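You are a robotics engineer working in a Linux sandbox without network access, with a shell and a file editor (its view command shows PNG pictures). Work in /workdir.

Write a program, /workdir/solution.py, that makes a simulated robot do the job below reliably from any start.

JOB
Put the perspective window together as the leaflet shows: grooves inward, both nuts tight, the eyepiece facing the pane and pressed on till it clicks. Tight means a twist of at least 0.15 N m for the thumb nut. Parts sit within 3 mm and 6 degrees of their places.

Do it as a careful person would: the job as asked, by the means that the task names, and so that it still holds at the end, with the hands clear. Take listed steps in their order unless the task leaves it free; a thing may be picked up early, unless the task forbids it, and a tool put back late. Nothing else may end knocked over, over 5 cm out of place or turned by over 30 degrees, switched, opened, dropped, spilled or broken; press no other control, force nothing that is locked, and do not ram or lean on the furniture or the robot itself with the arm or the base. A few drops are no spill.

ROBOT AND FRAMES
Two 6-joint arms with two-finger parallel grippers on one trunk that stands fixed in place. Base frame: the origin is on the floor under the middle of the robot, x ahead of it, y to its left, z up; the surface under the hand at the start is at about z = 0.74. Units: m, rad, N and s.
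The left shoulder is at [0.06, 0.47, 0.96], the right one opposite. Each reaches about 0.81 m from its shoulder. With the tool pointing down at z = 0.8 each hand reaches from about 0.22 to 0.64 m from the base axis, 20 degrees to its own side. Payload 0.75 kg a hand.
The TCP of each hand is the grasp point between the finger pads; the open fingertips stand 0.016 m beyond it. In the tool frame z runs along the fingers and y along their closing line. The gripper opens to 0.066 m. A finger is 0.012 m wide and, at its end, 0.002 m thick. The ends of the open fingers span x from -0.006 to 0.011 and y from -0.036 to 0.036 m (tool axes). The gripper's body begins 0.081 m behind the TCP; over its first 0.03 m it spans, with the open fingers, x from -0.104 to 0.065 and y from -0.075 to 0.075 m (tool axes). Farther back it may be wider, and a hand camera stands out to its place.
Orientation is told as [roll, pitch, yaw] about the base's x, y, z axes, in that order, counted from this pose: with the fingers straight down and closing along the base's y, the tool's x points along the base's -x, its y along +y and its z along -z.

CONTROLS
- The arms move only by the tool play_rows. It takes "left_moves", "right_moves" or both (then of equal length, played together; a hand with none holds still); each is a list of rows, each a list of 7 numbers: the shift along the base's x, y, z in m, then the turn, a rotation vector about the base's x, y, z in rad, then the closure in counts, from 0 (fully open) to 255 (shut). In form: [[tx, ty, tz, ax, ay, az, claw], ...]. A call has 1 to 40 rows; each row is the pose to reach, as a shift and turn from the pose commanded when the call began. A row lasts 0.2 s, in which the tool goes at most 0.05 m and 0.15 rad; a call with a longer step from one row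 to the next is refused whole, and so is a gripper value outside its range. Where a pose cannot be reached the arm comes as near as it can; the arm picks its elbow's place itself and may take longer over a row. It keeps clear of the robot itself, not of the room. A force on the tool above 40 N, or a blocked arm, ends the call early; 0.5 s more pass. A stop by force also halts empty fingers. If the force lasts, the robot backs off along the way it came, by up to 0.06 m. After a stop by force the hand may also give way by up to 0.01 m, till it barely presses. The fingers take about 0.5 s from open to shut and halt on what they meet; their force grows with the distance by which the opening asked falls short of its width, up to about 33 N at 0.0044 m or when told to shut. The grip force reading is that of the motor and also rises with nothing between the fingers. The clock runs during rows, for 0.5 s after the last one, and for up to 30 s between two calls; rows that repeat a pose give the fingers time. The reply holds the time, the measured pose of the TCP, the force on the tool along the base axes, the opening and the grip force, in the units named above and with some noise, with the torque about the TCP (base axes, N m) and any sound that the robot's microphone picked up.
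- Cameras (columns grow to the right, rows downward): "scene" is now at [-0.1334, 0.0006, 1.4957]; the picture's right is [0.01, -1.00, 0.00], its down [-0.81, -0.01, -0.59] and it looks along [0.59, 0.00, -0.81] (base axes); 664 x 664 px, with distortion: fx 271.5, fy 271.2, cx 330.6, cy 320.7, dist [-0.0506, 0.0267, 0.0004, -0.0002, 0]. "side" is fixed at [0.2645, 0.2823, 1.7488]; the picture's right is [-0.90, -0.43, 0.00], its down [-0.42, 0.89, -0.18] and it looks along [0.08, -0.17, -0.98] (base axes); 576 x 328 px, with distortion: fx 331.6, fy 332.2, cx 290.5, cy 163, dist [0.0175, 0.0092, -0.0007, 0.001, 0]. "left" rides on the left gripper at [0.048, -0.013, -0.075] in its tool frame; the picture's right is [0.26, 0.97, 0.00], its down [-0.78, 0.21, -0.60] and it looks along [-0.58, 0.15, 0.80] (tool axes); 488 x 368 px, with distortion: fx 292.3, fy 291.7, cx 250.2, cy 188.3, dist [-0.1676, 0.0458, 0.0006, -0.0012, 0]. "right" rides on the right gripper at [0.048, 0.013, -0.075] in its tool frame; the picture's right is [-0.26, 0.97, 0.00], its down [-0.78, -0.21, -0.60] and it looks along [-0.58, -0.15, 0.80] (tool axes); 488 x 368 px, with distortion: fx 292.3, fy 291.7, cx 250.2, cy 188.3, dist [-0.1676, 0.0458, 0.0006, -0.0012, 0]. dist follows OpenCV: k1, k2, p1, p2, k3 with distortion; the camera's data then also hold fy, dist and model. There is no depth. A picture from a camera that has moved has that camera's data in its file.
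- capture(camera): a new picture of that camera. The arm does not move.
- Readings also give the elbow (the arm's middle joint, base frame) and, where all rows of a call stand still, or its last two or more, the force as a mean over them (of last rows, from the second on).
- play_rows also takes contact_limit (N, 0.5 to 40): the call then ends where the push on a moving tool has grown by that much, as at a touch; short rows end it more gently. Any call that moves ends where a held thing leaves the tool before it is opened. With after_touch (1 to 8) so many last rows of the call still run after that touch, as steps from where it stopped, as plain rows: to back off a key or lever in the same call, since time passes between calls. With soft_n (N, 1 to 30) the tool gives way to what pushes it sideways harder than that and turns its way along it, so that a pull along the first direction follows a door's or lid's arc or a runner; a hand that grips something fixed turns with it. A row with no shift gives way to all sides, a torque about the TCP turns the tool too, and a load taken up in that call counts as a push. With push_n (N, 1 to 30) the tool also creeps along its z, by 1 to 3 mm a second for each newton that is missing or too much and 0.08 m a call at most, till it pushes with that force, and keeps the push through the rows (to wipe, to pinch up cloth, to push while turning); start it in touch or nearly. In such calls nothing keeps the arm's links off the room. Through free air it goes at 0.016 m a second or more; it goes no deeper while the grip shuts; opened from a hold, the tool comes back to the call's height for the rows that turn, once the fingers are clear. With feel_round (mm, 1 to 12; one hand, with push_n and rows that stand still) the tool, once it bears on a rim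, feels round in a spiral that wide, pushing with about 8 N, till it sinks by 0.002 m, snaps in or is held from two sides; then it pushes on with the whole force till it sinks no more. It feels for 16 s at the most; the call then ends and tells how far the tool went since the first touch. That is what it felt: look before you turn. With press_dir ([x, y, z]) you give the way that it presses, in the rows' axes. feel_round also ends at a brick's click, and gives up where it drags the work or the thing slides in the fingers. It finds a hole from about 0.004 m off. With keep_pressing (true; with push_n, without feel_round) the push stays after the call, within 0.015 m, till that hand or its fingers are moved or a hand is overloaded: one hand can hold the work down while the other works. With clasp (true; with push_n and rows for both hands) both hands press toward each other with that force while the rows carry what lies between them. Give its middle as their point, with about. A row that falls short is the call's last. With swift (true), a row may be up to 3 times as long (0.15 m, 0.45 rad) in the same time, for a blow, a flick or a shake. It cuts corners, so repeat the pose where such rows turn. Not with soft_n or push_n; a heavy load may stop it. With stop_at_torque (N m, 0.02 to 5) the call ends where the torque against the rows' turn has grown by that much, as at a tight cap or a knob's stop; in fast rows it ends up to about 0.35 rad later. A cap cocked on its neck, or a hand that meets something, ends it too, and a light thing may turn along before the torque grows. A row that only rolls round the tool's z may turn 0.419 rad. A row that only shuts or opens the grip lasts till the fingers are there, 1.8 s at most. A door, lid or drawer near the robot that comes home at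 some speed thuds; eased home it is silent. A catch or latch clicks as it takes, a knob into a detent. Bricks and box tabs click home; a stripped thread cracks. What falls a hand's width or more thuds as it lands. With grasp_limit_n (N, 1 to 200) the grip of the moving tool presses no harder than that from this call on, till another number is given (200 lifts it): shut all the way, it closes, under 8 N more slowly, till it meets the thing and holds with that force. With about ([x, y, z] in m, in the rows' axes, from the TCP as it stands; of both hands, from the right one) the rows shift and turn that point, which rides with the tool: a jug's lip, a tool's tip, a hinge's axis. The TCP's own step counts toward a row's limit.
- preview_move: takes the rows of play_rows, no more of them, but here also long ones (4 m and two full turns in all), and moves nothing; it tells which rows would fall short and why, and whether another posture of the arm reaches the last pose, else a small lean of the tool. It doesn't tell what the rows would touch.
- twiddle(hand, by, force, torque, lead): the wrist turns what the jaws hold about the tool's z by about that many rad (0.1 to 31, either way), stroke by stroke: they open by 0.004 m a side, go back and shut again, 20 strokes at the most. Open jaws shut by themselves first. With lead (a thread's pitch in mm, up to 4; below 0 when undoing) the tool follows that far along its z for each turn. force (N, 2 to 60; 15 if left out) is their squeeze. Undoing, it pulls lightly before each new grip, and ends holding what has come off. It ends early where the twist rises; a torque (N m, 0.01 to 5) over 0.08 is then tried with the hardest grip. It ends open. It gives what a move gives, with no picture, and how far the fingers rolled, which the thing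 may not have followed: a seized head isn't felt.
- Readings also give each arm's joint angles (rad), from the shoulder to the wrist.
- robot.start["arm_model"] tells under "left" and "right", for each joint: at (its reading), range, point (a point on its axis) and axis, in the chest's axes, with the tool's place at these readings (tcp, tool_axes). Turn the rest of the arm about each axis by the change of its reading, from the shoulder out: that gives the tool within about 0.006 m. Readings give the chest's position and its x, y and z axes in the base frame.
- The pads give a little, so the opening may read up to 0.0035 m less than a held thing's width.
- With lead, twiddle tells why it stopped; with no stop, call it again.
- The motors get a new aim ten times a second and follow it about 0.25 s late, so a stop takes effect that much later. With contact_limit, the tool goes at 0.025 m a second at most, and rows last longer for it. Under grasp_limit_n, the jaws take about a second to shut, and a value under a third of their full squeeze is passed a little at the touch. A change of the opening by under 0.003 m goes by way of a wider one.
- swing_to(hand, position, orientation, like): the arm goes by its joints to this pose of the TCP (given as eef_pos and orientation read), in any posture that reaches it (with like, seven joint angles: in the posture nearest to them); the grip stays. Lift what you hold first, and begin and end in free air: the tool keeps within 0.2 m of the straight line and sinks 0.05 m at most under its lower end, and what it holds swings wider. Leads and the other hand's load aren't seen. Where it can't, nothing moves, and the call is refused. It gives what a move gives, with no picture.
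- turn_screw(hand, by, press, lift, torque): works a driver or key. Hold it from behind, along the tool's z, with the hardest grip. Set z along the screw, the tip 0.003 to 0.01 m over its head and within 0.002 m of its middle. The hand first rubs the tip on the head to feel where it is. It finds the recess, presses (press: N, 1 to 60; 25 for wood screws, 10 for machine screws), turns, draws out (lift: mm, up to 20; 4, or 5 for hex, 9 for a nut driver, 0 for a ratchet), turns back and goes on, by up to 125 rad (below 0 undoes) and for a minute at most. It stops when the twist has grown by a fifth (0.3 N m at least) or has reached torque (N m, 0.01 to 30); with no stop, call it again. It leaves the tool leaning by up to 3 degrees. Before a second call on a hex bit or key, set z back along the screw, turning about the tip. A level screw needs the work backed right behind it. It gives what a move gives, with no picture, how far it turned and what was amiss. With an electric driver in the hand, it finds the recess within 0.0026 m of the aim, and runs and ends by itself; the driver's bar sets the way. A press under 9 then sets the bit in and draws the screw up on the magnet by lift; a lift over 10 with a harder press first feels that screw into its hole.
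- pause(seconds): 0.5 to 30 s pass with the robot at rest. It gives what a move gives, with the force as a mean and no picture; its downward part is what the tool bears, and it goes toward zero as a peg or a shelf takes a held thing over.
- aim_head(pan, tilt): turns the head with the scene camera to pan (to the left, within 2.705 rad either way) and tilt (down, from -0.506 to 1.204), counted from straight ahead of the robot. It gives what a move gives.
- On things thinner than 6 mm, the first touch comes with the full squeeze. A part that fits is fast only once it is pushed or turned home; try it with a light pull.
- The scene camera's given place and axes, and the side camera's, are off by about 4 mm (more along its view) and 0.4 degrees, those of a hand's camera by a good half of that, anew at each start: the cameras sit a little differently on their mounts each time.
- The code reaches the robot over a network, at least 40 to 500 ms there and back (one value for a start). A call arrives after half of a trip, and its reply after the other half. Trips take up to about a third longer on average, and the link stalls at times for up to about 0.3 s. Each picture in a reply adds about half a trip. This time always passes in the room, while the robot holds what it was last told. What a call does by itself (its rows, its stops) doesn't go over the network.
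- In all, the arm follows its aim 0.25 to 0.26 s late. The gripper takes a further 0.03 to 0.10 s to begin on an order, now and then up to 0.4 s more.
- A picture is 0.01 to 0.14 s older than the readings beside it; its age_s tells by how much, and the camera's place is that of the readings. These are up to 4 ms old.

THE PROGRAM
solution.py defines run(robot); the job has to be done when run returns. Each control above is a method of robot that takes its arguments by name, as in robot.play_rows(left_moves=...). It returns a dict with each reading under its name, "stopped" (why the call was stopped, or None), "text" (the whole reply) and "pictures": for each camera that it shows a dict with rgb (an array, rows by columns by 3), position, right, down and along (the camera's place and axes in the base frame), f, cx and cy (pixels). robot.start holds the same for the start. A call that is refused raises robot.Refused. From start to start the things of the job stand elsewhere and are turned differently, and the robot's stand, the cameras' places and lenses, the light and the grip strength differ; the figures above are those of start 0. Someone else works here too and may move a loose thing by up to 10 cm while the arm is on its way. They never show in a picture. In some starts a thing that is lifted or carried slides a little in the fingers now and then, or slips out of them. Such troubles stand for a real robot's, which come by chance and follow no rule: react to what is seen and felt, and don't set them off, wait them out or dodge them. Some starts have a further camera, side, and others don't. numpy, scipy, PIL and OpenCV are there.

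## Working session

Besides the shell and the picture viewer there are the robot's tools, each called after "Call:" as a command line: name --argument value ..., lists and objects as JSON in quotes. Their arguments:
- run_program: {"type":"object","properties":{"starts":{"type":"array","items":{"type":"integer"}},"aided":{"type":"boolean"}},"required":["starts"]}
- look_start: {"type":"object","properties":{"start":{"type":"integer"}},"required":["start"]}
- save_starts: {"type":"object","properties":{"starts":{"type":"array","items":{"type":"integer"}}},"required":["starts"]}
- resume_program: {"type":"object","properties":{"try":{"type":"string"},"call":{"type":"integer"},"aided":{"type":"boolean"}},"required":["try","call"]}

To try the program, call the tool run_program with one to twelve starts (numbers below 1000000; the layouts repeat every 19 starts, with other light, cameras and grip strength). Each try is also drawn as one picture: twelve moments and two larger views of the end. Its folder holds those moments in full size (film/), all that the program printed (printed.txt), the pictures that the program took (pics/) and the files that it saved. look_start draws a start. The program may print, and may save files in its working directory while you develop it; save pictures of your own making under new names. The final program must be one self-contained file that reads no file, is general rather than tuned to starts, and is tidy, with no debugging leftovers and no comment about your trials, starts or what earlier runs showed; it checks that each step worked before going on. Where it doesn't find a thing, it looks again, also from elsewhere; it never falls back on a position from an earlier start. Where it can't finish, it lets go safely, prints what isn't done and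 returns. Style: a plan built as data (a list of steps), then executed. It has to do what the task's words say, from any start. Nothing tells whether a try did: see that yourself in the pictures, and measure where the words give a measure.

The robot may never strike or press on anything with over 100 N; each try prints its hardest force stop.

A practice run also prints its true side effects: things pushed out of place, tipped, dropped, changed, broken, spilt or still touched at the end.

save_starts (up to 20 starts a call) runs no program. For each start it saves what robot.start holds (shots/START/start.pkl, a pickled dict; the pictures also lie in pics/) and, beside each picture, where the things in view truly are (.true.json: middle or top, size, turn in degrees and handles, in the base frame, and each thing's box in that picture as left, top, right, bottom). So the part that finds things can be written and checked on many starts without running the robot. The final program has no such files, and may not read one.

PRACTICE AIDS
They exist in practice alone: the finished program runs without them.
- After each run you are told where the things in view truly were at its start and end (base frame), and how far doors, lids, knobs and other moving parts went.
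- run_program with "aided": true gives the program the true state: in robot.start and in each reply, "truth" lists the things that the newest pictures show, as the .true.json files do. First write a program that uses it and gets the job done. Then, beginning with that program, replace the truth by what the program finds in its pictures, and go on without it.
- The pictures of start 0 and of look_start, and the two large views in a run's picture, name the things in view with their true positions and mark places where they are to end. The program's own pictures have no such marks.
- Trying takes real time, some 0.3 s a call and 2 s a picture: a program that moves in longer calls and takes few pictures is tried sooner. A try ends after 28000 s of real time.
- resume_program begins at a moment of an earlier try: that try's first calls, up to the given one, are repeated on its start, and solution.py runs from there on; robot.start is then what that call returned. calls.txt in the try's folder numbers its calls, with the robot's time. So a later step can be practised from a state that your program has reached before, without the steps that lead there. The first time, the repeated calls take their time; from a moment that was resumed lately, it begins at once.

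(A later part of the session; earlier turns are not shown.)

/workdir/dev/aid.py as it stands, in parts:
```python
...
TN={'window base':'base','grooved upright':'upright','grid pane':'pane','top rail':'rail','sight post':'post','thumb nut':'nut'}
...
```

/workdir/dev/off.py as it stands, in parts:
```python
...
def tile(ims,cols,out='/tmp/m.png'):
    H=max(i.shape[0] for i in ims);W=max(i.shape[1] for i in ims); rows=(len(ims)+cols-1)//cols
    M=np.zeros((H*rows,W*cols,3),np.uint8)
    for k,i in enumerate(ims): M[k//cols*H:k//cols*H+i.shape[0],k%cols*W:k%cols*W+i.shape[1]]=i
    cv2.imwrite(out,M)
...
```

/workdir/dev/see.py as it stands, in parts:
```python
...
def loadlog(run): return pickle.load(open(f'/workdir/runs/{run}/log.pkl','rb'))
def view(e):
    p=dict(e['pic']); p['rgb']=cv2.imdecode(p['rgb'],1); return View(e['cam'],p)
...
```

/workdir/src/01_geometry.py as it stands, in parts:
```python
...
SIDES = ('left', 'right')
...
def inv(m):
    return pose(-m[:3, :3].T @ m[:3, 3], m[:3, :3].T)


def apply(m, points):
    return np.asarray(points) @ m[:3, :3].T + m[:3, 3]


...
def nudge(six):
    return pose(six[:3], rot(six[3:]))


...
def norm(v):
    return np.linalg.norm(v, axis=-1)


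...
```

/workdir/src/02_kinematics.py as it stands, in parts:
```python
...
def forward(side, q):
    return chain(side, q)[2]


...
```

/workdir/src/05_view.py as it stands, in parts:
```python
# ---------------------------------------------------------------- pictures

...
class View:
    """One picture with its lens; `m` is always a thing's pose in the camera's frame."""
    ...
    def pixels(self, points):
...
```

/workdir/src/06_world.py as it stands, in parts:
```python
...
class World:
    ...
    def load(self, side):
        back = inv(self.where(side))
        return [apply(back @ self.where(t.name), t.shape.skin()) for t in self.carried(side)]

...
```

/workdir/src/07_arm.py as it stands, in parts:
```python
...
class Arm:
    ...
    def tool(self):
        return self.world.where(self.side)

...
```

Call:
run_program --starts '[7,25,15,0]' --aided true

```text
start 7: the program ran to its end; ended at 63 s after 25 calls; force stops 0; side effects: none; picture: runs/028_start7/film.png
truly, at the start (base frame, m): window base middle [0.447, 0.043, 0.751], turned 48.0 degrees; grooved upright middle [0.401, 0.422, 0.825], turned -169.0 degrees; grooved upright middle [0.412, 0.369, 0.825], turned -169.0 degrees; grid pane middle [0.511, -0.237, 0.805], turned -85.0 degrees; top rail middle [0.343, -0.322, 0.759], turned -72.0 degrees; sight post middle [0.292, 0.041, 0.769], turned 129.0 degrees; thumb nut middle [0.501, 0.227, 0.747], turned -86.0 degrees; thumb nut middle [0.546, 0.304, 0.747], turned -70.0 degrees; eyepiece middle [0.615, 0.102, 0.76], turned 125.0 degrees; upright holder middle [0.412, 0.369, 0.751], turned -79.0 degrees; rail rest middle [0.343, -0.322, 0.747], turned -72.0 degrees; pane holder middle [0.511, -0.237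, 0.753], turned -85.0 degrees; leaflet middle [0.783, 0.124, 0.873], turned -84.0 degrees
truly, at the end (base frame, m): window base middle [0.447, 0.043, 0.751], turned 48.0 degrees; grooved upright middle [0.401, 0.422, 0.825], turned -169.0 degrees; grooved upright middle [0.412, 0.369, 0.825], turned -169.0 degrees; grid pane middle [0.511, -0.237, 0.805], turned -85.0 degrees; top rail middle [0.343, -0.322, 0.759], turned -72.0 degrees; sight post middle [0.292, 0.041, 0.769], turned 129.0 degrees; thumb nut middle [0.501, 0.227, 0.747], turned -86.0 degrees; thumb nut middle [0.546, 0.304, 0.747], turned -70.0 degrees; eyepiece middle [0.615, 0.102, 0.76], turned 125.0 degrees; upright holder middle [0.412, 0.369, 0.751], turned -79.0 degrees; rail rest middle [0.343, -0.322, 0.747], turned -72.0 degrees; pane holder middle [0.511, -0.237, 0.753], turned -85.0 degrees
== checkpoint 0 call 2 t 2.2
** find the parts True base [447.  43.] 48 est [-0.7 -9.   7.4] real 51 cpu 14
== checkpoint 1 call 14 t 37.1
stand 2.786130672894683 2.786130672894683 [453.2  36.5] 48.42435697831899
** set the base within reach True base [447.  43.] 48 est [-0.7 -9.   7.4] real 58 cpu 17
== checkpoint 2 call 15 t 37.1
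put the first upright in its place: the nut 1 is not where it was
put the first upright in its place: the nut 1 is not where it was
** put the first upright in its place False base [447.  43.] 48 est [-0.2 -8.6  5.9] real 84 cpu 26

start 25: the program ran to its end; ended at 336 s after 137 calls; force stops 0; side effects: pw pane is still touched; picture: runs/028_start25/film.png
truly, at the start (base frame, m): window base middle [0.4, -0.013, 0.751], turned 96.0 degrees; grooved upright middle [0.426, 0.348, 0.825], turned -173.0 degrees; grooved upright middle [0.432, 0.293, 0.825], turned -173.0 degrees; grid pane middle [0.447, -0.311, 0.805], turned -101.0 degrees; top rail middle [0.304, -0.343, 0.759], turned -113.0 degrees; sight post middle [0.627, 0.153, 0.769], turned -174.0 degrees; thumb nut middle [0.495, 0.161, 0.747], turned 35.0 degrees; thumb nut middle [0.27, 0.072, 0.747], turned 73.0 degrees; eyepiece middle [0.549, -0.05, 0.76], turned 53.0 degrees; upright holder middle [0.432, 0.293, 0.751], turned -83.0 degrees; rail rest middle [0.304, -0.343, 0.747], turned -113.0 degrees; pane holder middle [0.447, -0.311, 0.753], turned -101.0 degrees
truly, at the end (base frame, m): window base middle [0.371, 0.019, 0.751], turned 78.0 degrees; grooved upright middle [0.341, 0.107, 0.826], turned -102.0 degrees; grooved upright middle [0.309, -0.046, 0.825], turned 78.0 degrees; grid pane middle [0.346, 0.022, 0.853], turned -86.0 degrees; top rail middle [0.304, -0.343, 0.759], turned -113.0 degrees; sight post middle [0.627, 0.153, 0.769], turned -174.0 degrees; thumb nut middle [0.495, 0.161, 0.747], turned 35.0 degrees; thumb nut middle [0.27, 0.072, 0.747], turned 73.0 degrees; eyepiece middle [0.549, -0.05, 0.76], turned 53.0 degrees;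 pane holder middle [0.445, -0.311, 0.753], turned -101.0 degrees; upright holder middle [0.431, 0.293, 0.751], turned -83.0 degrees; rail rest middle [0.304, -0.343, 0.747], turned -113.0 degrees; leaflet middle [0.732, -0.103, 0.873], turned -99.0 degrees
0.4 -3.6] 
     at [8.2 2.3 0. ] [-14.9  -9.2  -6.1] 
     at [7.8 2.8 0.3] [-1.2  2.7 -4.7] 
   sits upright 1:0.80/0 base:0.91/1 [ 0.3  0.  -0.4 -0.6 -0.4  1.5]
** put the first upright in its place True base [399. -12.] 95 est [ 0.2 -2.7  1.3] first upright [-0.1 -0.2  0. ] 0 real 147 cpu 32
== checkpoint 3 call 48 t 116.8
carry upright 2 left 0.03 [ 0.  0. -1.]
upright 2:- base:0.91/0 [ 3.1  0.3 44.9]
upright 2:0.83/5 base:0.84/1 [ 3.3 -2.  42.2] [0.5 0.5 0.4 3.9 2.9 4.8]
upright 2:0.58/23 base:0.94/1 [-0.3 -1.1 12.8] [0.2 0.2 0.3 2.8 2.  4.1]
upright 2:0.80/2 base:0.84/0 [-0.2 -1.  12.8] [0.2 0.2 0.3 2.2 1.8 4. ]
     at [ 2.3 -0.3 13.6] [-107.7 -114.6   -0.4] 
     at [ 1.  -0.3 10.9] [-111.2 -116.2   -8.2] 
     at [-0.  -0.4  7.6] [-4.7 -1.7  2.7] 
     at [0.7 0.3 0.3] [ 0.3 -6.7  2.6] 
     at [ 0.3 -0.3 -0.6] [-1.7 -2.7  3.6] 
     at [-0.1 -0.5  0.1] [-1.7  2.3  1.7] 
   sits upright 2:0.82/0 base:0.82/0 [-0.1  0.   0.5  1.6  0.3 -2.3]
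** put the second upright in its place True base [399. -12.] 95 est [ 0.4 -2.9  0.5] second upright [-0.4  0.5  0. ] 0 real 235 cpu 42
== checkpoint 4 call 84 t 199.8
carry pane right 0.05 [-0.1  0.  -1. ]
pane:- base:0.81/0 [ -2.4  -1.5 150.1]
   SLID pane [  3.1  -0.8 -26.4  -3.5 -27.6  -0.1] 0.7155817747116089 0.8144875168800354
pane:0.81/6 base:0.92/0 [ -0.1  -1.3 125.9] [0.3 0.4 0.3 4.2 2.6 4.3]
pane:0.81/0 base:0.92/0 [ -3.3   0.3 123.4] [0.3 0.4 0.2 3.4 2.4 3.5]
pane:- base:0.82/0 [ -3.9   0.2 123.6] [0.3 0.4 0.2 3.4 2.4 3.6]
     at [ -5.3   1.4 120.7] [ 3.6 55.8  1.8] 
     at [  0.5   1.8 114.3] [ 4.4 48.5  2.2] 
     at [ -2.    4.4 116.4] [ 4.9 14.6 -7.6] 
     at [-4.4  8.8  6.9] [ 9.5 17.7 -0.6] 
     at [-3.6  8.1  6.7] [ 9.4 15.  -7.6] 
     at [-4.1  9.2  8.2] [ 1.9  2.3 -6.1] 
put the pane in its place: the pane did not go home
pane:- base:- [ -1.4   0.2 152.5]
pane:- base:- [ -1.2   0.5 153. ] [ 5.7  3.1  2.2  4.7 35.5 20.7]
pane:- base:- [ -3.8   0.9 124.7] [ 6.6  3.1  2.7  5.2 43.4 20.8]
pane:- base:- [ -4.5   0.7 124.9] [ 6.6  3.1  2.6  5.2 43.4 20.9]
     at [ -2.7  -0.4 116.8] [ 0.2 49.8 -1.5] 
     at [  1.9   0.2 115. ] [-2.  43.4  3.9] 
     at [  3.7  -1.  110.9] [-6.9 -2.3 -5.7] 
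     at [ 0.8 -1.1  2.4] [-1.1  8.9  3.4] 
     at [ 0.8 -0.9  2. ] [ 1.9 11.1 -4. ] 
     at [ 1.7 -2.   3.8] [-5.4  2.5 -5.3] 
put the pane in its place: the pane did not go home
** put the pane in its place False base [371.  19.] 78 est [-23.  -36.2 296.8] second upright [-3.8  0.4  0. ] 0 real 395 cpu 63

start 15: the program ran to its end; ended at 56 s after 22 calls; force stops 0; side effects: none; picture: runs/028_start15/film.png
truly, at the start (base frame, m): window base middle [0.485, -0.069, 0.751], turned 36.0 degrees; grooved upright middle [0.417, 0.356, 0.825], turned 171.0 degrees; grooved upright middle [0.409, 0.301, 0.825], turned 171.0 degrees; grid pane middle [0.471, -0.338, 0.805], turned -56.0 degrees; top rail middle [0.344, -0.302, 0.759], turned -89.0 degrees; sight post middle [0.293, 0.262, 0.769], turned -50.0 degrees; thumb nut middle [0.511, 0.464, 0.747], turned 104.0 degrees; thumb nut middle [0.326, 0.114, 0.747], turned -117.0 degrees; eyepiece middle [0.292, -0.116, 0.76], turned 173.0 degrees; rail rest middle [0.344, -0.302, 0.747], turned -89.0 degrees; upright holder middle [0.409, 0.301, 0.751], turned -99.0 degrees; pane holder middle [0.471, -0.338, 0.753], turned -56.0 degrees
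truly, at the end (base frame, m): window base middle [0.485, -0.069, 0.751], turned 36.0 degrees; grooved upright middle [0.417, 0.356, 0.825], turned 171.0 degrees; grooved upright middle [0.409, 0.301, 0.825], turned 171.0 degrees; grid pane middle [0.471, -0.338, 0.805], turned -56.0 degrees; top rail middle [0.344, -0.302, 0.759], turned -89.0 degrees; sight post middle [0.293, 0.262, 0.769], turned -50.0 degrees; thumb nut middle [0.511, 0.464, 0.747], turned 104.0 degrees; thumb nut middle [0.326, 0.114, 0.747], turned -117.0 degrees; eyepiece middle [0.292, -0.116, 0.76], turned 173.0 degrees; pane holder middle [0.471, -0.338, 0.753], turned -56.0 degrees; rail rest middle [0.344, -0.302, 0.747], turned -89.0 degrees; leaflet middle [0.778, 0.033, 0.873], turned -100.0 degrees; upright holder middle [0.409, 0.301, 0.751], turned -99.0 degrees
== checkpoint 0 call 2 t 2.1
find the parts: the rail rest is not where it was
find the parts: the upright holder is not where it was
** find the parts False base [485. -69.] 36 est [-4.  -2.8  3.8] real 74 cpu 22

start 0: the program ran to its end; ended at 769 s after 283 calls; force stops 0; side effects: pw rail on the floor; picture: runs/028_start0/film.png
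truly, at the start (base frame, m): window base middle [0.512, 0.025, 0.751], turned 81.0 degrees; grooved upright middle [0.352, 0.388, 0.825], turned -166.0 degrees; grooved upright middle [0.365, 0.334, 0.825], turned -166.0 degrees; grid pane middle [0.422, -0.218, 0.805], turned -86.0 degrees; top rail middle [0.308, -0.163, 0.759], turned -106.0 degrees; sight post middle [0.377, 0.026, 0.769], turned 35.0 degrees; thumb nut middle [0.3, 0.059, 0.747], turned -164.0 degrees; thumb nut middle [0.539, 0.322, 0.747], turned -161.0 degrees; eyepiece middle [0.508, -0.125, 0.76], turned 60.0 degrees; rail rest middle [0.308, -0.163, 0.747], turned -106.0 degrees; pane holder middle [0.422, -0.218, 0.753], turned -86.0 degrees; upright holder middle [0.365, 0.334, 0.751], turned -76.0 degrees
truly, at the end (base frame, m): window base middle [0.395, 0.074, 0.751], turned 89.0 degrees; grooved upright middle [0.346, -0.001, 0.825], turned 87.0 degrees; grooved upright middle [0.349, 0.151, 0.825], turned -91.0 degrees; grid pane middle [0.348, 0.076, 0.821], turned 89.0 degrees; top rail middle [0.146, -0.252, 0.034], turned 98.0 degrees; sight post middle [0.269, 0.176, 0.769], turned 0.0 degrees; thumb nut middle [0.495, 0.425, 0.747], turned -118.0 degrees; thumb nut middle [0.539, 0.322, 0.747], turned -161.0 degrees; eyepiece middle [0.274, -0.025, 0.76], turned 91.0 degrees; pane holder middle [0.42, -0.218, 0.753], turned -86.0 degrees; upright holder middle [0.364, 0.335, 0.751], turned -76.0 degrees; rail rest middle [0.308, -0.163, 0.747], turned -106.0 degrees
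4.1] 
     at [5.2 3.9 5.6] [ 2.5 -4.1 -1.5] 
     at [2.9 2.3 0.3] [-4.   6.3 -1.2] 
     at [4.  2.5 0.3] [-2.   5.3  2.7] 
     at [4.5 2.8 0.5] [ 2.7 -2.9  3.2] 
   sits upright 2:0.84/0 base:0.84/0 [-0.  -0.2  0.1  3.1  0.6  1.9]
** put the first upright in its place True base [395.  74.] 89 est [ -2.   -2.3 -13.3] first upright [ 0.2 -0.3  0. ] 0 real 449 cpu 80
== checkpoint 3 call 152 t 437.5
carry upright 1 left 0.02 [ 0.  0. -1.]
upright 1:0.71/0 base:0.89/1 [-1.3 -2.5 40.8]
upright 1:0.87/1 base:0.98/1 [-0.3 -1.9 41.8] [0.2 0.3 0.3 2.4 1.4 3.9]
upright 1:0.75/0 base:0.91/0 [ 2.3 -0.9 16.7] [0.1 0.2 0.3 2.4 1.4 3.6]
upright 1:0.88/1 base:0.97/0 [ 2.2 -0.9 16.6] [0.2 0.2 0.2 2.3 1.4 3.6]
     at [ 1.8 -2.3 12.8] [-112.3 -110.9    7.5] 
     at [ 0.  -0.4 10.4] [-115.9 -111.8    0.8] 
     at [-0.2  0.5  8.6] [ 2.9 -3.2  6.3] 
     at [-0.4 -0.   0.4] [ 0.7 -0.1 -0.3] 
     at [ 0.2 -0.2  0.3] [-1.4 -1.9 -3.2] 
     at [0.7 0.3 0.3] [-1.3 -0.3  5.8] 
   sits upright 1:0.71/0 base:0.97/0 [0.3 0.  0.7 4.4 0.5 4.6]
** put the second upright in its place True base [395.  74.] 89 est [ -2.1  -2.6 -13.2] second upright [-0.2  0.7  0. ] 0 real 529 cpu 91
== checkpoint 4 call 185 t 526.8
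carry pane right 0.37 [-0.4  0.  -0.9]
pane:- base:0.79/1 [ -3.6   0.2 149.5]
pane:0.76/3 base:0.85/0 [ -7.8   0.2 144.9] [0.4 0.4 0.3 3.5 2.5 3.2]
pane:0.71/0 base:0.77/0 [ -2.6  -0.2 122.7] [0.4 0.4 0.3 2.9 2.6 2.7]
pane:- base:0.83/0 [ -2.6  -0.6 122.7] [0.4 0.4 0.3 2.9 2.6 2.9]
     at [ -3.    1.  117.9] [ 5.  50.2  0.9] 
     at [  1.7   1.3 110.5] [-3.1 41.4  5.8] 
     at [  3.8   1.1 108.8] [ -5.2 -12.3   4. ] 
     at [ 0.9 -0.3  0.3] [-0.2  1.8  6.8] 
     at [ 0.7  0.1 -0. ] [1.5 6.8 3.9] 
     at [0.8 0.  1.1] [-2.7 -2.4  0.1] 
   sits pane:0.64/1 base:0.63/0 [ 0.5 -0.3  0.6 -2.1 -0.1 -1.3]
** put the pane in its place True base [395.  74.] 89 est [ -2.3  -2.2 -12.1] pane [-0.8 -1.   0. ] 0 real 602 cpu 103
== checkpoint 5 call 215 t 613.9
carry rail right 0.31 [-0.4  0.  -0.9]
   [653.9] play_rows {} stopped: stopped in row 12 (right hand): the held thing left the tool; the commanded pose is now the measured one | heard: thud, thud, thud
put the rail in its place: the right arm was stopped: stopped in row 12 (right hand): the held thing left the tool; the commanded pose is now the measured one
put the rail in its place: cannot find the rail
** put the rail in its place False base [395.  74.] 89 est [ -2.2  -1.6 -14.3] pane [ 1.2 -1.   0. ] 0 real 738 cpu 134
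```

```bash
cd /workdir; ls runs | tail -5; grep -v "^     at" runs/028_start0/printed.txt | head -60 | cut -c1-220; echo; grep -v "^     at" runs/028_start25/printed.txt | head -20 | cut -c1-200
```

```text
027_start6
028_start0
028_start15
028_start25
028_start7
== checkpoint 0 call 2 t 2.5
** find the parts True base [512.  25.] 81 est [  0.   -2.4 -16.9] real 53 cpu 14
== checkpoint 1 call 14 t 39.5
stand inf 4.0211629549303085 [440. 100.] 90.0
move post left [275. 175.] 0.19848040759306723 0.05502459097824998
move eyepiece right [275. -25.] 0.34213149100021606 0.03345720511357195
   [170.8] play_rows {'clasp': True, 'push_n': 5} stopped: None | 
   felt [519.7  22.9] 81 [ 63.2  91.1 162.6] [756.2 752.2]
   [174.8] play_rows {'clasp': True, 'push_n': 5} stopped: None | 
   felt [455.9  90.4] 96 [  11.2   14.8 -105.4] [754.7 751.7]
   [176.9] play_rows {'clasp': True, 'push_n': 5} stopped: None | 
   felt [447.8  96.8] 95 [  3.9   7.5 -89.6] [754.7 751.6]
   [178.8] play_rows {'clasp': True, 'push_n': 5} stopped: None | 
stand inf 2.7176600394736328 [400.  75.] 90.0
move nut 1 left [500. 425.] 0.32364768275269995 0.11481298486738628
   [285.7] play_rows {'clasp': True, 'push_n': 5} stopped: None | 
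   felt [443.7 121.2] 93 [-44.3  45.6 -44.1] [753.1 755.8]
   [288.5] play_rows {'clasp': True, 'push_n': 5} stopped: None | 
   felt [409.8  77.2] 91 [-2.1  9.8 -9.2] [754.  748.6]
   [290.4] play_rows {'clasp': True, 'push_n': 5} stopped: None | 
   felt [405.9  74.3] 90 [0.7 5.9 2.9] [754.1 748.7]
stand 1.1688293620220525 1.1688293620220525 [398.9  71.4] 89.05336318889492
** set the base within reach True base [397.  73.] 90 est [ -1.6  -1.9 -16.5] real 324 cpu 63
== checkpoint 2 call 112 t 316.2
carry upright 2 left 0.01 [-0.  0. -1.]
   SLID upright 2 [  1.2   1.9  -9.3  16.3 -26.7   3.4] 0.5930837988853455 0.7104719281196594
upright 2:0.72/15 base:0.94/4 [ 2.9 -1.8 38.1]
upright 2:0.79/4 base:0.88/3 [ 1.5 -2.3 39.7] [0.3 0.2 0.4 1.8 2.4 4. ]
upright 2:0.75/1 base:0.93/1 [-0.4 -2.1 15.9] [0.2 0.1 0.4 1.8 2.8 3.7]
upright 2:0.84/8 base:0.87/2 [-0.7 -2.2 15.1] [0.2 0.2 0.2 1.6 2.1 3.6]
   sits upright 2:0.84/0 base:0.84/0 [-0.  -0.2  0.1  3.1  0.6  1.9]
** put the first upright in its place True base [395.  74.] 89 est [ -2.   -2.3 -13.3] first upright [ 0.2 -0.3  0. ] 0 real 449 cpu 80
== checkpoint 3 call 152 t 437.5
carry upright 1 left 0.02 [ 0.  0. -1.]
upright 1:0.71/0 base:0.89/1 [-1.3 -2.5 40.8]
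upright 1:0.87/1 base:0.98/1 [-0.3 -1.9 41.8] [0.2 0.3 0.3 2.4 1.4 3.9]
upright 1:0.75/0 base:0.91/0 [ 2.3 -0.9 16.7] [0.1 0.2 0.3 2.4 1.4 3.6]
upright 1:0.88/1 base:0.97/0 [ 2.2 -0.9 16.6] [0.2 0.2 0.2 2.3 1.4 3.6]
   sits upright 1:0.71/0 base:0.97/0 [0.3 0.  0.7 4.4 0.5 4.6]
** put the second upright in its place True base [395.  74.] 89 est [ -2.1  -2.6 -13.2] second upright [-0.2  0.7  0. ] 0 real 529 cpu 91
== checkpoint 4 call 185 t 526.8
carry pane right 0.37 [-0.4  0.  -0.9]
pane:- base:0.79/1 [ -3.6   0.2 149.5]
pane:0.76/3 base:0.85/0 [ -7.8   0.2 144.9] [0.4 0.4 0.3 3.5 2.5 3.2]
pane:0.71/0 base:0.77/0 [ -2.6  -0.2 122.7] [0.4 0.4 0.3 2.9 2.6 2.7]
pane:- base:0.83/0 [ -2.6  -0.6 122.7] [0.4 0.4 0.3 2.9 2.6 2.9]
   sits pane:0.64/1 base:0.63/0 [ 0.5 -0.3  0.6 -2.1 -0.1 -1.3]
** put the pane in its place True base [395.  74.] 89 est [ -2.3  -2.2 -12.1] pane [-0.8 -1.   0. ] 0 real 602 cpu 103
== checkpoint 5 call 215 t 613.9
carry rail right 0.31 [-0.4  0.  -0.9]
   [653.9] play_rows {} stopped: stopped in row 12 (right hand): the held thing left the tool; the commanded pose is now the measured one | heard: thud, thud, thud
put the rail in its place: the right arm was stopped: stopped in row 12 (right hand): the held thing left the tool; the commanded pose is now the measured one
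put the rail in its place: cannot find the rail
** put the rail in its place False base [395.  74.] 89 est [ -2.2  -1.6 -14.3] pane [ 1.2 -1.   0. ] 0 real 738 cpu 134

== checkpoint 0 call 2 t 2.1
** find the parts True base [400. -13.] 96 est [-2.4 -1.8  3. ] real 45 cpu 13
== checkpoint 1 call 13 t 31.3
stand 1.9137335703724168 1.9137335703724168 [402.  -15.2] 96.1710932671454
** set the base within reach True base [400. -13.] 96 est [-2.4 -1.8  3. ] real 58 cpu 20
== checkpoint 2 call 14 t 31.3
carry upright 1 left 0.23 [-0.4  0.  -0.9]
upright 1:0.72/0 base:0.96/1 [-1.8 -5.6 43.6]
   SLID upright 1 [-0.5 -0.1 -2.3  0.9  5.1 -0.6] 0.6435592770576477 0.7511303424835205
upright 1:0.75/0 base:0.91/7 [-1.9 -5.  40.9] [0.7 0.3 1.  2.9 6.5 4. ]
upright 1:0.73/1 base:0.93/1 [-1.6 -2.5 19.4] [0.6 0.2 0.3 2.  4.7 3.4]
upright 1:0.72/5 base:0.88/0 [-2.6 -2.5 19.2] [0.3 0.2 0.2 1.8 2.9 3.4]
   sits upright 1:0.80/0 base:0.91/1 [ 0.3  0.  -0.4 -0.6 -0.4  1.5]
** put the first upright in its place True base [399. -12.] 95 est [ 0.2 -2.7  1.3] first upright [-0.1 -0.2  0. ] 0 real 147 cpu 32
== checkpoint 3 call 48 t 116.8
carry upright 2 left 0.03 [ 0.  0. -1.]
upright 2:- base:0.91/0 [ 3.1  0.3 44.9]
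upright 2:0.83/5 base:0.84/1 [ 3.3 -2.  42.2] [0.5 0.5 0.4 3.9 2.9 4.8]
upright 2:0.58/23 base:0.94/1 [-0.3 -1.1 12.8] [0.2 0.2 0.3 2.8 2.  4.1]
upright 2:0.80/2 base:0.84/0 [-0.2 -1.  12.8] [0.2 0.2 0.3 2.2 1.8 4. ]
```

View /workdir/runs/028_start0/film.png

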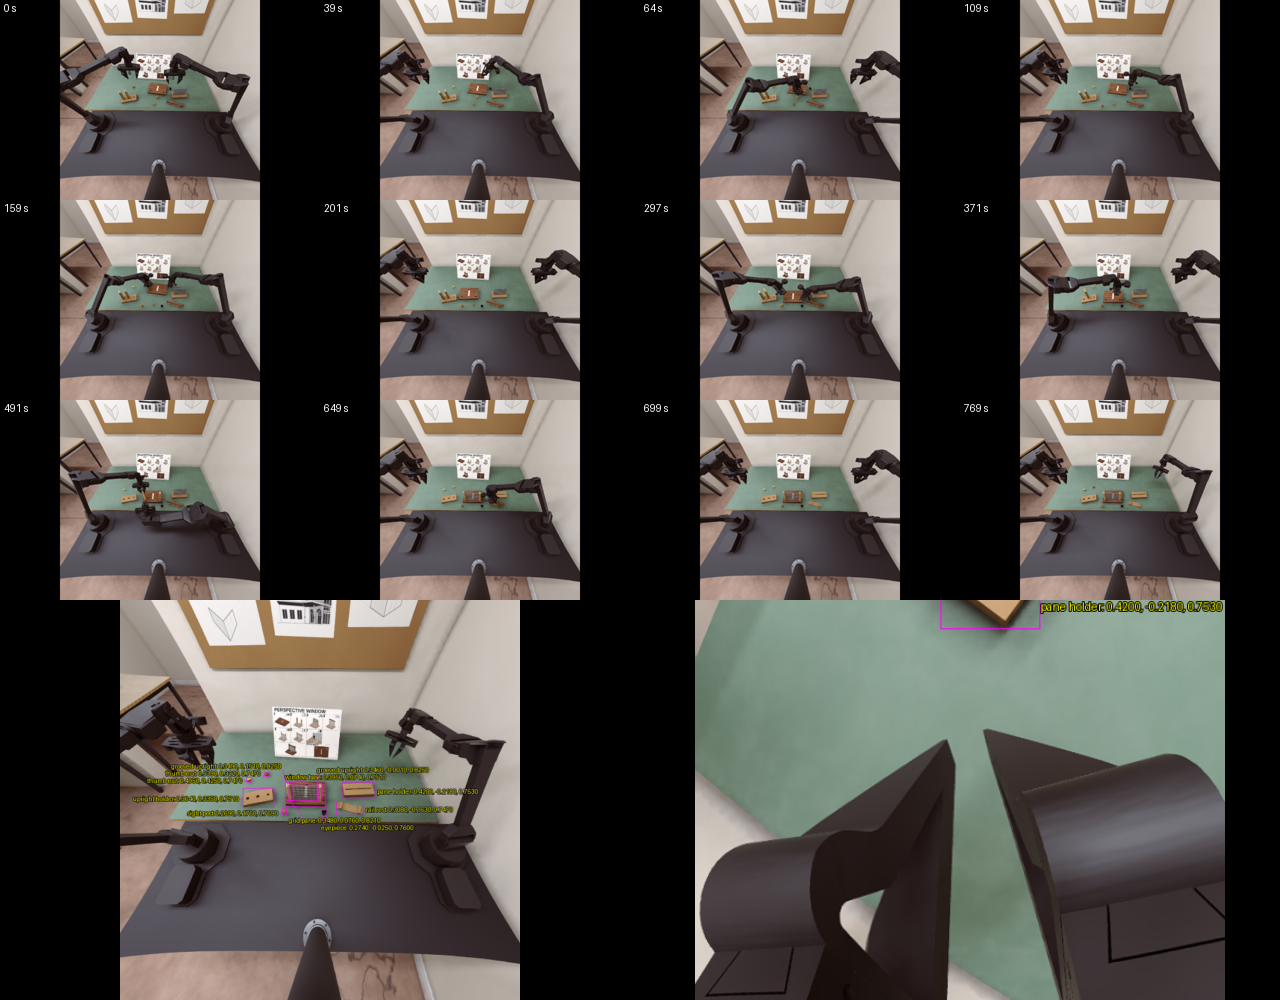

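```bash
cd /workdir && cat > dev/slides.py <<'P'
from dev.see import *
import sys
np.set_printoptions(precision=1,suppress=True,linewidth=200)
CZ={'upright':.0775,'pane':.0595,'rail':.005,'nut':.007,'post':.029,'eyepiece':.02}
for run in sys.argv[1:]:
    L=loadlog(run); print(run); last=None
    for i,e in enumerate(L):
        s=e['before']; names=list(s['th'])
        for n,(p,a,*_) in s['th'].items():
            if p in SIDES and e.get('truth'):
                k=6+names.index(n); kind=n.rstrip(' 12'); tool=forward(p,s['rd'][p]+s['x'][6*SIDES.index(p):][:6])
                m=tool@a@nudge(s['x'][6*k:6*k+6])
                c=[t for t in e['truth'] if TN.get(t['name'],t['name'])==kind]
                if not c: continue
                t=min(c,key=lambda t:norm(np.array(t['centre'])-m[:3,3]))
                if norm(np.array(t['centre'])-m[:3,3])>.15: continue
                d=apply(inv(tool),t['centre'])*1000; d0=apply(inv(tool),apply(m,(0,0,CZ[kind])))*1000
                print('  ',i,e['t'],e['cam'],n,p,'true in tool',d,'believed',d0,'tilt',t['tilt'],'z',round(tool[2,3],3),'w',s['wd'][p])
P
python dev/slides.py 028_start0 028_start25; python - <<'P'
from dev.calls import *
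C=load('028_start0')
for i,c in enumerate(C):
    r=c['r']
    if 630<r['t']<658: print(i,r['t'],c['c'],len(c['kw'].get('right_moves',c['kw'].get('left_moves',[]))),r['right_eef_pos'],r['right_width'],r['right_gripper_force'],r['right_force'],r['stopped'],r.get('heard'))
    if r['t']==653.9: print(np.array(c['kw']['right_moves'])[:,:6]*1000)
P
```

```text
028_start0
   7 78.2 left post left true in tool [ 2.9 -2.9 12.2] believed [-0.1  0.  12. ] tilt 1 z 0.804 w 0.0149
   8 84.7 left post left true in tool [ 0.4 -5.  11. ] believed [-0.2 -0.  11.4] tilt 0 z 0.805 w 0.0149
   11 125.7 right eyepiece right true in tool [ 0.5  2.9 14.8] believed [ 1.2 -0.1 16.7] tilt 0 z 0.801 w 0.0057
   12 131.8 right eyepiece right true in tool [ 3.8  2.3 15.3] believed [ 0.9 -0.  16.4] tilt 0 z 0.803 w 0.0057
   19 241.2 left nut 1 left true in tool [ 3.5 -2.  14.3] believed [ 1.3 -0.  14. ] tilt 0 z 0.786 w 0.023
   20 248.7 left nut 1 left true in tool [ 6.8 -0.1 12.2] believed [ 0.5 -0.1 14.7] tilt 1 z 0.787 w 0.0227
   27 357.9 left upright 2 left true in tool [  2.4 -53.9  72.9] believed [ 0.1 -0.1 32.3] tilt 0 z 0.898 w 0.0192
   28 370.7 left upright 2 left true in tool [ 0.7 -2.6 45.9] believed [-0.6 -0.7 41.7] tilt 9 z 0.909 w 0.0192
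   29 382.8 right upright 2 left true in tool [-0.1 -2.3 45.1] believed [ 0.  -0.5 43.6] tilt 9 z 0.909 w 0.0192
   30 399.7 left upright 2 left true in tool [ 1.1 -2.2 44.1] believed [-0.2 -0.4 43.7] tilt 9 z 0.885 w 0.0192
   31 399.7 right upright 2 left true in tool [ 1.  -2.1 43.9] believed [ 0.  -0.4 43.4] tilt 9 z 0.884 w 0.0192
   35 472.1 left upright 1 left true in tool [ 3.9 -5.1 32.2] believed [ 0.6 -0.  32.1] tilt 0 z 0.897 w 0.0189
   36 478.6 left upright 1 left true in tool [ 4.5  1.  33.7] believed [ 0.9 -0.4 32. ] tilt 9 z 0.899 w 0.0189
   37 487.7 right upright 1 left true in tool [ 3.7  0.7 33.3] believed [ 0.6 -0.3 32.3] tilt 9 z 0.9 w 0.0189
   38 504.3 left upright 1 left true in tool [ 3.5  0.9 33.2] believed [ 0.6 -0.4 32.2] tilt 9 z 0.874 w 0.0189
   39 504.3 right upright 1 left true in tool [ 3.5  0.8 33.1] believed [ 0.6 -0.3 32.1] tilt 9 z 0.874 w 0.0189
   43 560.8 right pane right true in tool [-14.9  -1.6  29.3] believed [-13.1  -0.   31.4] tilt 0 z 0.883 w 0.003
   44 573.5 right pane right true in tool [-10.9  -3.2  36.2] believed [-13.1  -0.   31.4] tilt 5 z 1.009 w 0.003
   45 578.9 left pane right true in tool [-10.3  -3.1  35.9] believed [-13.1  -0.   31.4] tilt 5 z 1.008 w 0.003
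   46 587.9 left pane right true in tool [-10.7  -3.5  35.8] believed [-11.9  -0.3  34.5] tilt 3 z 0.984 w 0.003
   47 587.9 right pane right true in tool [-10.2  -2.   34.9] believed [-12.1  -0.3  34.3] tilt 3 z 0.984 w 0.003
   51 648.2 right rail right true in tool [-0.9 -0.1  4.5] believed [-0.8  0.   5.5] tilt 0 z 0.788 w 0.0189
028_start25
   7 66.5 left upright 1 left true in tool [29.4 54.  64.6] believed [13.4 -0.  28.7] tilt 0 z 0.896 w 0.0191
   8 73.2 left upright 1 left true in tool [14.2 -1.  27. ] believed [13.5 -0.6 28. ] tilt 10 z 0.899 w 0.0191
   9 79.2 right upright 1 left true in tool [13.5 -0.9 28.1] believed [14.1 -0.6 27.8] tilt 10 z 0.9 w 0.0191
   10 86.8 left upright 1 left true in tool [12.8 -2.5 28.7] believed [15.  -0.6 29.9] tilt 9 z 0.876 w 0.0191
   11 86.8 right upright 1 left true in tool [12.9 -2.6 28.6] believed [14.  -0.6 27.9] tilt 9 z 0.876 w 0.0191
   15 145.5 left upright 2 left true in tool [ 0.3 -1.6 32.3] believed [ 0.1 -0.  32.3] tilt 1 z 0.897 w 0.0191
   16 151.8 left upright 2 left true in tool [ 2.5 -0.7 36.8] believed [ 1.1 -0.8 31.9] tilt 9 z 0.902 w 0.0191
   17 157.3 right upright 2 left true in tool [ 2.6 -0.5 36.9] believed [ 1.1 -0.9 32. ] tilt 9 z 0.902 w 0.0191
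   18 172.2 left upright 2 left true in tool [ 3.2 -0.9 36.9] believed [ 0.9 -0.9 34.7] tilt 8 z 0.875 w 0.0191
   19 172.2 right upright 2 left true in tool [ 3.3 -1.  36.8] believed [ 1.  -0.6 36.8] tilt 8 z 0.875 w 0.0191
   23 227.2 right pane right true in tool [ 6.8  4.8 33.2] believed [ 4.4 -0.  34.1] tilt 0 z 0.885 w 0.0032
   24 233.2 right pane right true in tool [10.4  3.8 60.4] believed [ 4.5 -0.  34.2] tilt 1 z 1.009 w 0.0032
   25 240.5 left pane right true in tool [ 9.1  3.4 60. ] believed [ 4.5 -0.  34.1] tilt 1 z 1.01 w 0.0032
   26 251.2 left pane right true in tool [ 9.7  3.5 60.5] believed [ 9.9  0.4 60.1] tilt 3 z 1.009 w 0.0032
   27 251.2 right pane right true in tool [10.3  3.4 59.5] believed [ 9.9  0.4 60.1] tilt 3 z 1.009 w 0.0032
   28 284.1 scene pane right true in tool [-23.9   0.6  44.8] believed [ 9.9  0.3 60.1] tilt 43 z 1.081 w 0.0032
   29 291.4 right pane right true in tool [-29.5   2.9  44.8] believed [ 9.9  0.3 60.1] tilt 56 z 1.038 w 0.0032
   30 297.8 left pane right true in tool [-29.7   3.   45.5] believed [ 9.9  0.3 60.1] tilt 56 z 1.039 w 0.0032
   31 314.6 left pane right true in tool [-28.3   2.9  46.2] believed [ 9.8  0.3 60.1] tilt 54 z 1.011 w 0.0032
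   32 314.6 right pane right true in tool [-27.4   2.7  46.1] believed [ 9.8  0.3 60.1] tilt 54 z 1.011 w 0.0032
163 632.5 play_rows 24 [0.3073, -0.1569, 0.8029] 0.044 0.1 [1.3, 0.2, -0.4] None None
164 635.7 play_rows 6 [0.3067, -0.1573, 0.7622] 0.044 0.0 [-1.8, -2.3, 2.8] None None
165 638.4 play_rows 9 [0.3069, -0.1569, 0.7616] 0.044 0.0 [1.3, 1.2, -1.6] None None
166 641.1 play_rows 9 [0.3067, -0.1572, 0.7626] 0.044 0.1 [-1.4, -2.9, -1.4] None None
167 643.7 play_rows 9 [0.3072, -0.1568, 0.763] 0.044 0.1 [-1.7, -2.2, -0.4] None None
168 645.8 play_rows 3 [0.3073, -0.1567, 0.7631] 0.0189 30.2 [-0.7, 0.0, -0.7] None None
169 648.2 play_rows 8 [0.3067, -0.1571, 0.7874] 0.0189 30.0 [2.3, 3.7, -5.9] None None
170 653.9 play_rows 37 [0.1642, -0.1711, 0.903] 0.0 25.9 [3.2, 7.1, -2.8] stopped in row 12 (right hand): the held thing left the tool; the commanded pose is now the measured one thud, thud, thud
[[    0.1    -1.2    -6.7   -11.      6.2    -4.5]
 [  -18.8    -0.2     9.8   -13.2   -26.2  -129. ]
 [  -38.     -0.5    25.7   -18.5   -56.8  -252.8]
 [  -57.5    -2.1    41.1   -27.    -85.8  -375.7]
 [  -77.     -5.1    56.    -38.8  -113.6  -497.7]
 [  -96.5    -9.3    70.2   -54.2  -140.4  -618.5]
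 [ -115.9   -14.7    83.8   -73.3  -166.7  -737.9]
 [ -135.1   -21.4    96.7   -96.1  -192.9  -855.7]
 [ -154.1   -29.3   108.9  -122.7  -219.3  -971.7]
 [ -142.6    -6.    114.4   -86.9  -245.9 -1092.4]
 [ -130.8    16.6   120.5   -52.3  -266.9 -1214.4]
 [ -118.8    38.3   127.3   -19.2  -282.3 -1337.4]
 [ -106.6    59.1   134.8    12.2  -291.7 -1461.3]
 [  -94.4    79.    142.8    41.6  -295.  -1585.8]
 [  -82.     98.    151.4    68.6  -292.  -1710.8]
 [  -69.6   115.9   160.5    93.   -282.4 -1835.9]
 [  -57.2   132.8   170.2   114.4  -266.  -1960.8]
 [  -44.9   148.6   180.3   132.3  -242.6 -2085.3]
 [  -32.8   163.4   190.8   146.4  -211.8 -2208.9]
 [  -20.7   176.9   201.8   156.3  -173.4 -2331.3]
 [   -9.    189.4   213.    161.3  -127.1 -2452. ]
 [    2.6   200.6   224.6   160.9   -72.7 -2570.4]
 [   13.7   210.6   236.5   154.7    -9.8 -2686. ]
 [   24.6   219.4   248.6   141.9    61.8 -2798.1]
 [   34.9   227.    260.8   121.9   142.2 -2905.8]
 [   37.3   232.3   228.3   119.3   144.4 -2901.8]
 [   38.    233.3   194.8   120.    143.7 -2900.5]
 [   36.9   229.9   160.8   124.6   139.5 -2901.6]
 [   36.9   229.9   160.8   124.6   139.5 -2901.6]
 [   30.    230.2   144.1    80.    103.8 -2904.8]
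 [   42.6   229.3   175.4   163.7   169.9 -2898.2]
 [   32.1   230.2   149.1    93.3   114.6 -2903.9]
 [   40.4   229.6   169.8   148.6   158.3 -2899.6]
 [   34.4   230.1   154.7   108.2   126.5 -2902.8]
 [   38.2   229.8   164.2   133.6   146.6 -2900.9]
 [   36.9   229.9   160.8   124.6   139.5 -2901.6]
 [   36.9   229.9   160.8   124.6   139.5 -2901.6]]
171 655.0 swing_to 0 [0.164, -0.1723, 0.9023] 0.0 25.9 [-0.9, -2.4, -1.9] None None
172 656.1 swing_to 0 [0.1641, -0.1722, 0.9024] 0.0 25.4 [-0.2, -3.2, -1.7] None None
173 657.2 swing_to 0 [0.1643, -0.1716, 0.9023] 0.0 25.8 [0.7, 0.7, 0.5] None None
```

```bash
cd /workdir && python - <<'P'
from dev.see import *
import pickle
ims=[]
def drawbox(v,eye,im,sc,zt,xf):
    back=inv(eye)
    for a,b,c in (((xf,-.6,zt),(xf,.6,zt),(0,255,255)),((xf,-.6,zt-.03),(xf,.6,zt-.03),(255,255,0)),((0.06,.47,zt),(0.06,.47,.96),(0,0,255)),((0.06,-.47,zt),(0.06,-.47,.96),(0,0,255))):
        P=apply(back,np.linspace(a,b,80)); P=P[P[:,2]>.03]
        for u in v.pixels(P)*sc: cv2.circle(im,(int(u[0]),int(u[1])),1,c,-1)
s=pickle.load(open('shots/0/start.pkl','rb'))
for cam in ('scene','side'):
    v=View(cam,s['pictures'][cam]); im=cv2.resize(v.rgb[...,::-1],None,fx=1.3,fy=1.3); drawbox(v,v.given,im,1.3,.83,.194); ims.append(im)
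for run,i in (('027_start6',24),('027_start6',27)):
    e=loadlog(run)[i]; v=view(e); im=cv2.resize(v.rgb[...,::-1],None,fx=1.3,fy=1.3); 
    st=e['before']; sd=e['cam']; k=SIDES.index(sd); eye=forward(sd,st['rd'][sd]+st['x'][6*k:6*k+6])@st['mounts'][sd]@nudge(st['x'][12+6*k:18+6*k])
    drawbox(v,eye,im,1.3,.83,.194); ims.append(im)
tile(ims[:3],3)
P
```

```text
(no output)
```

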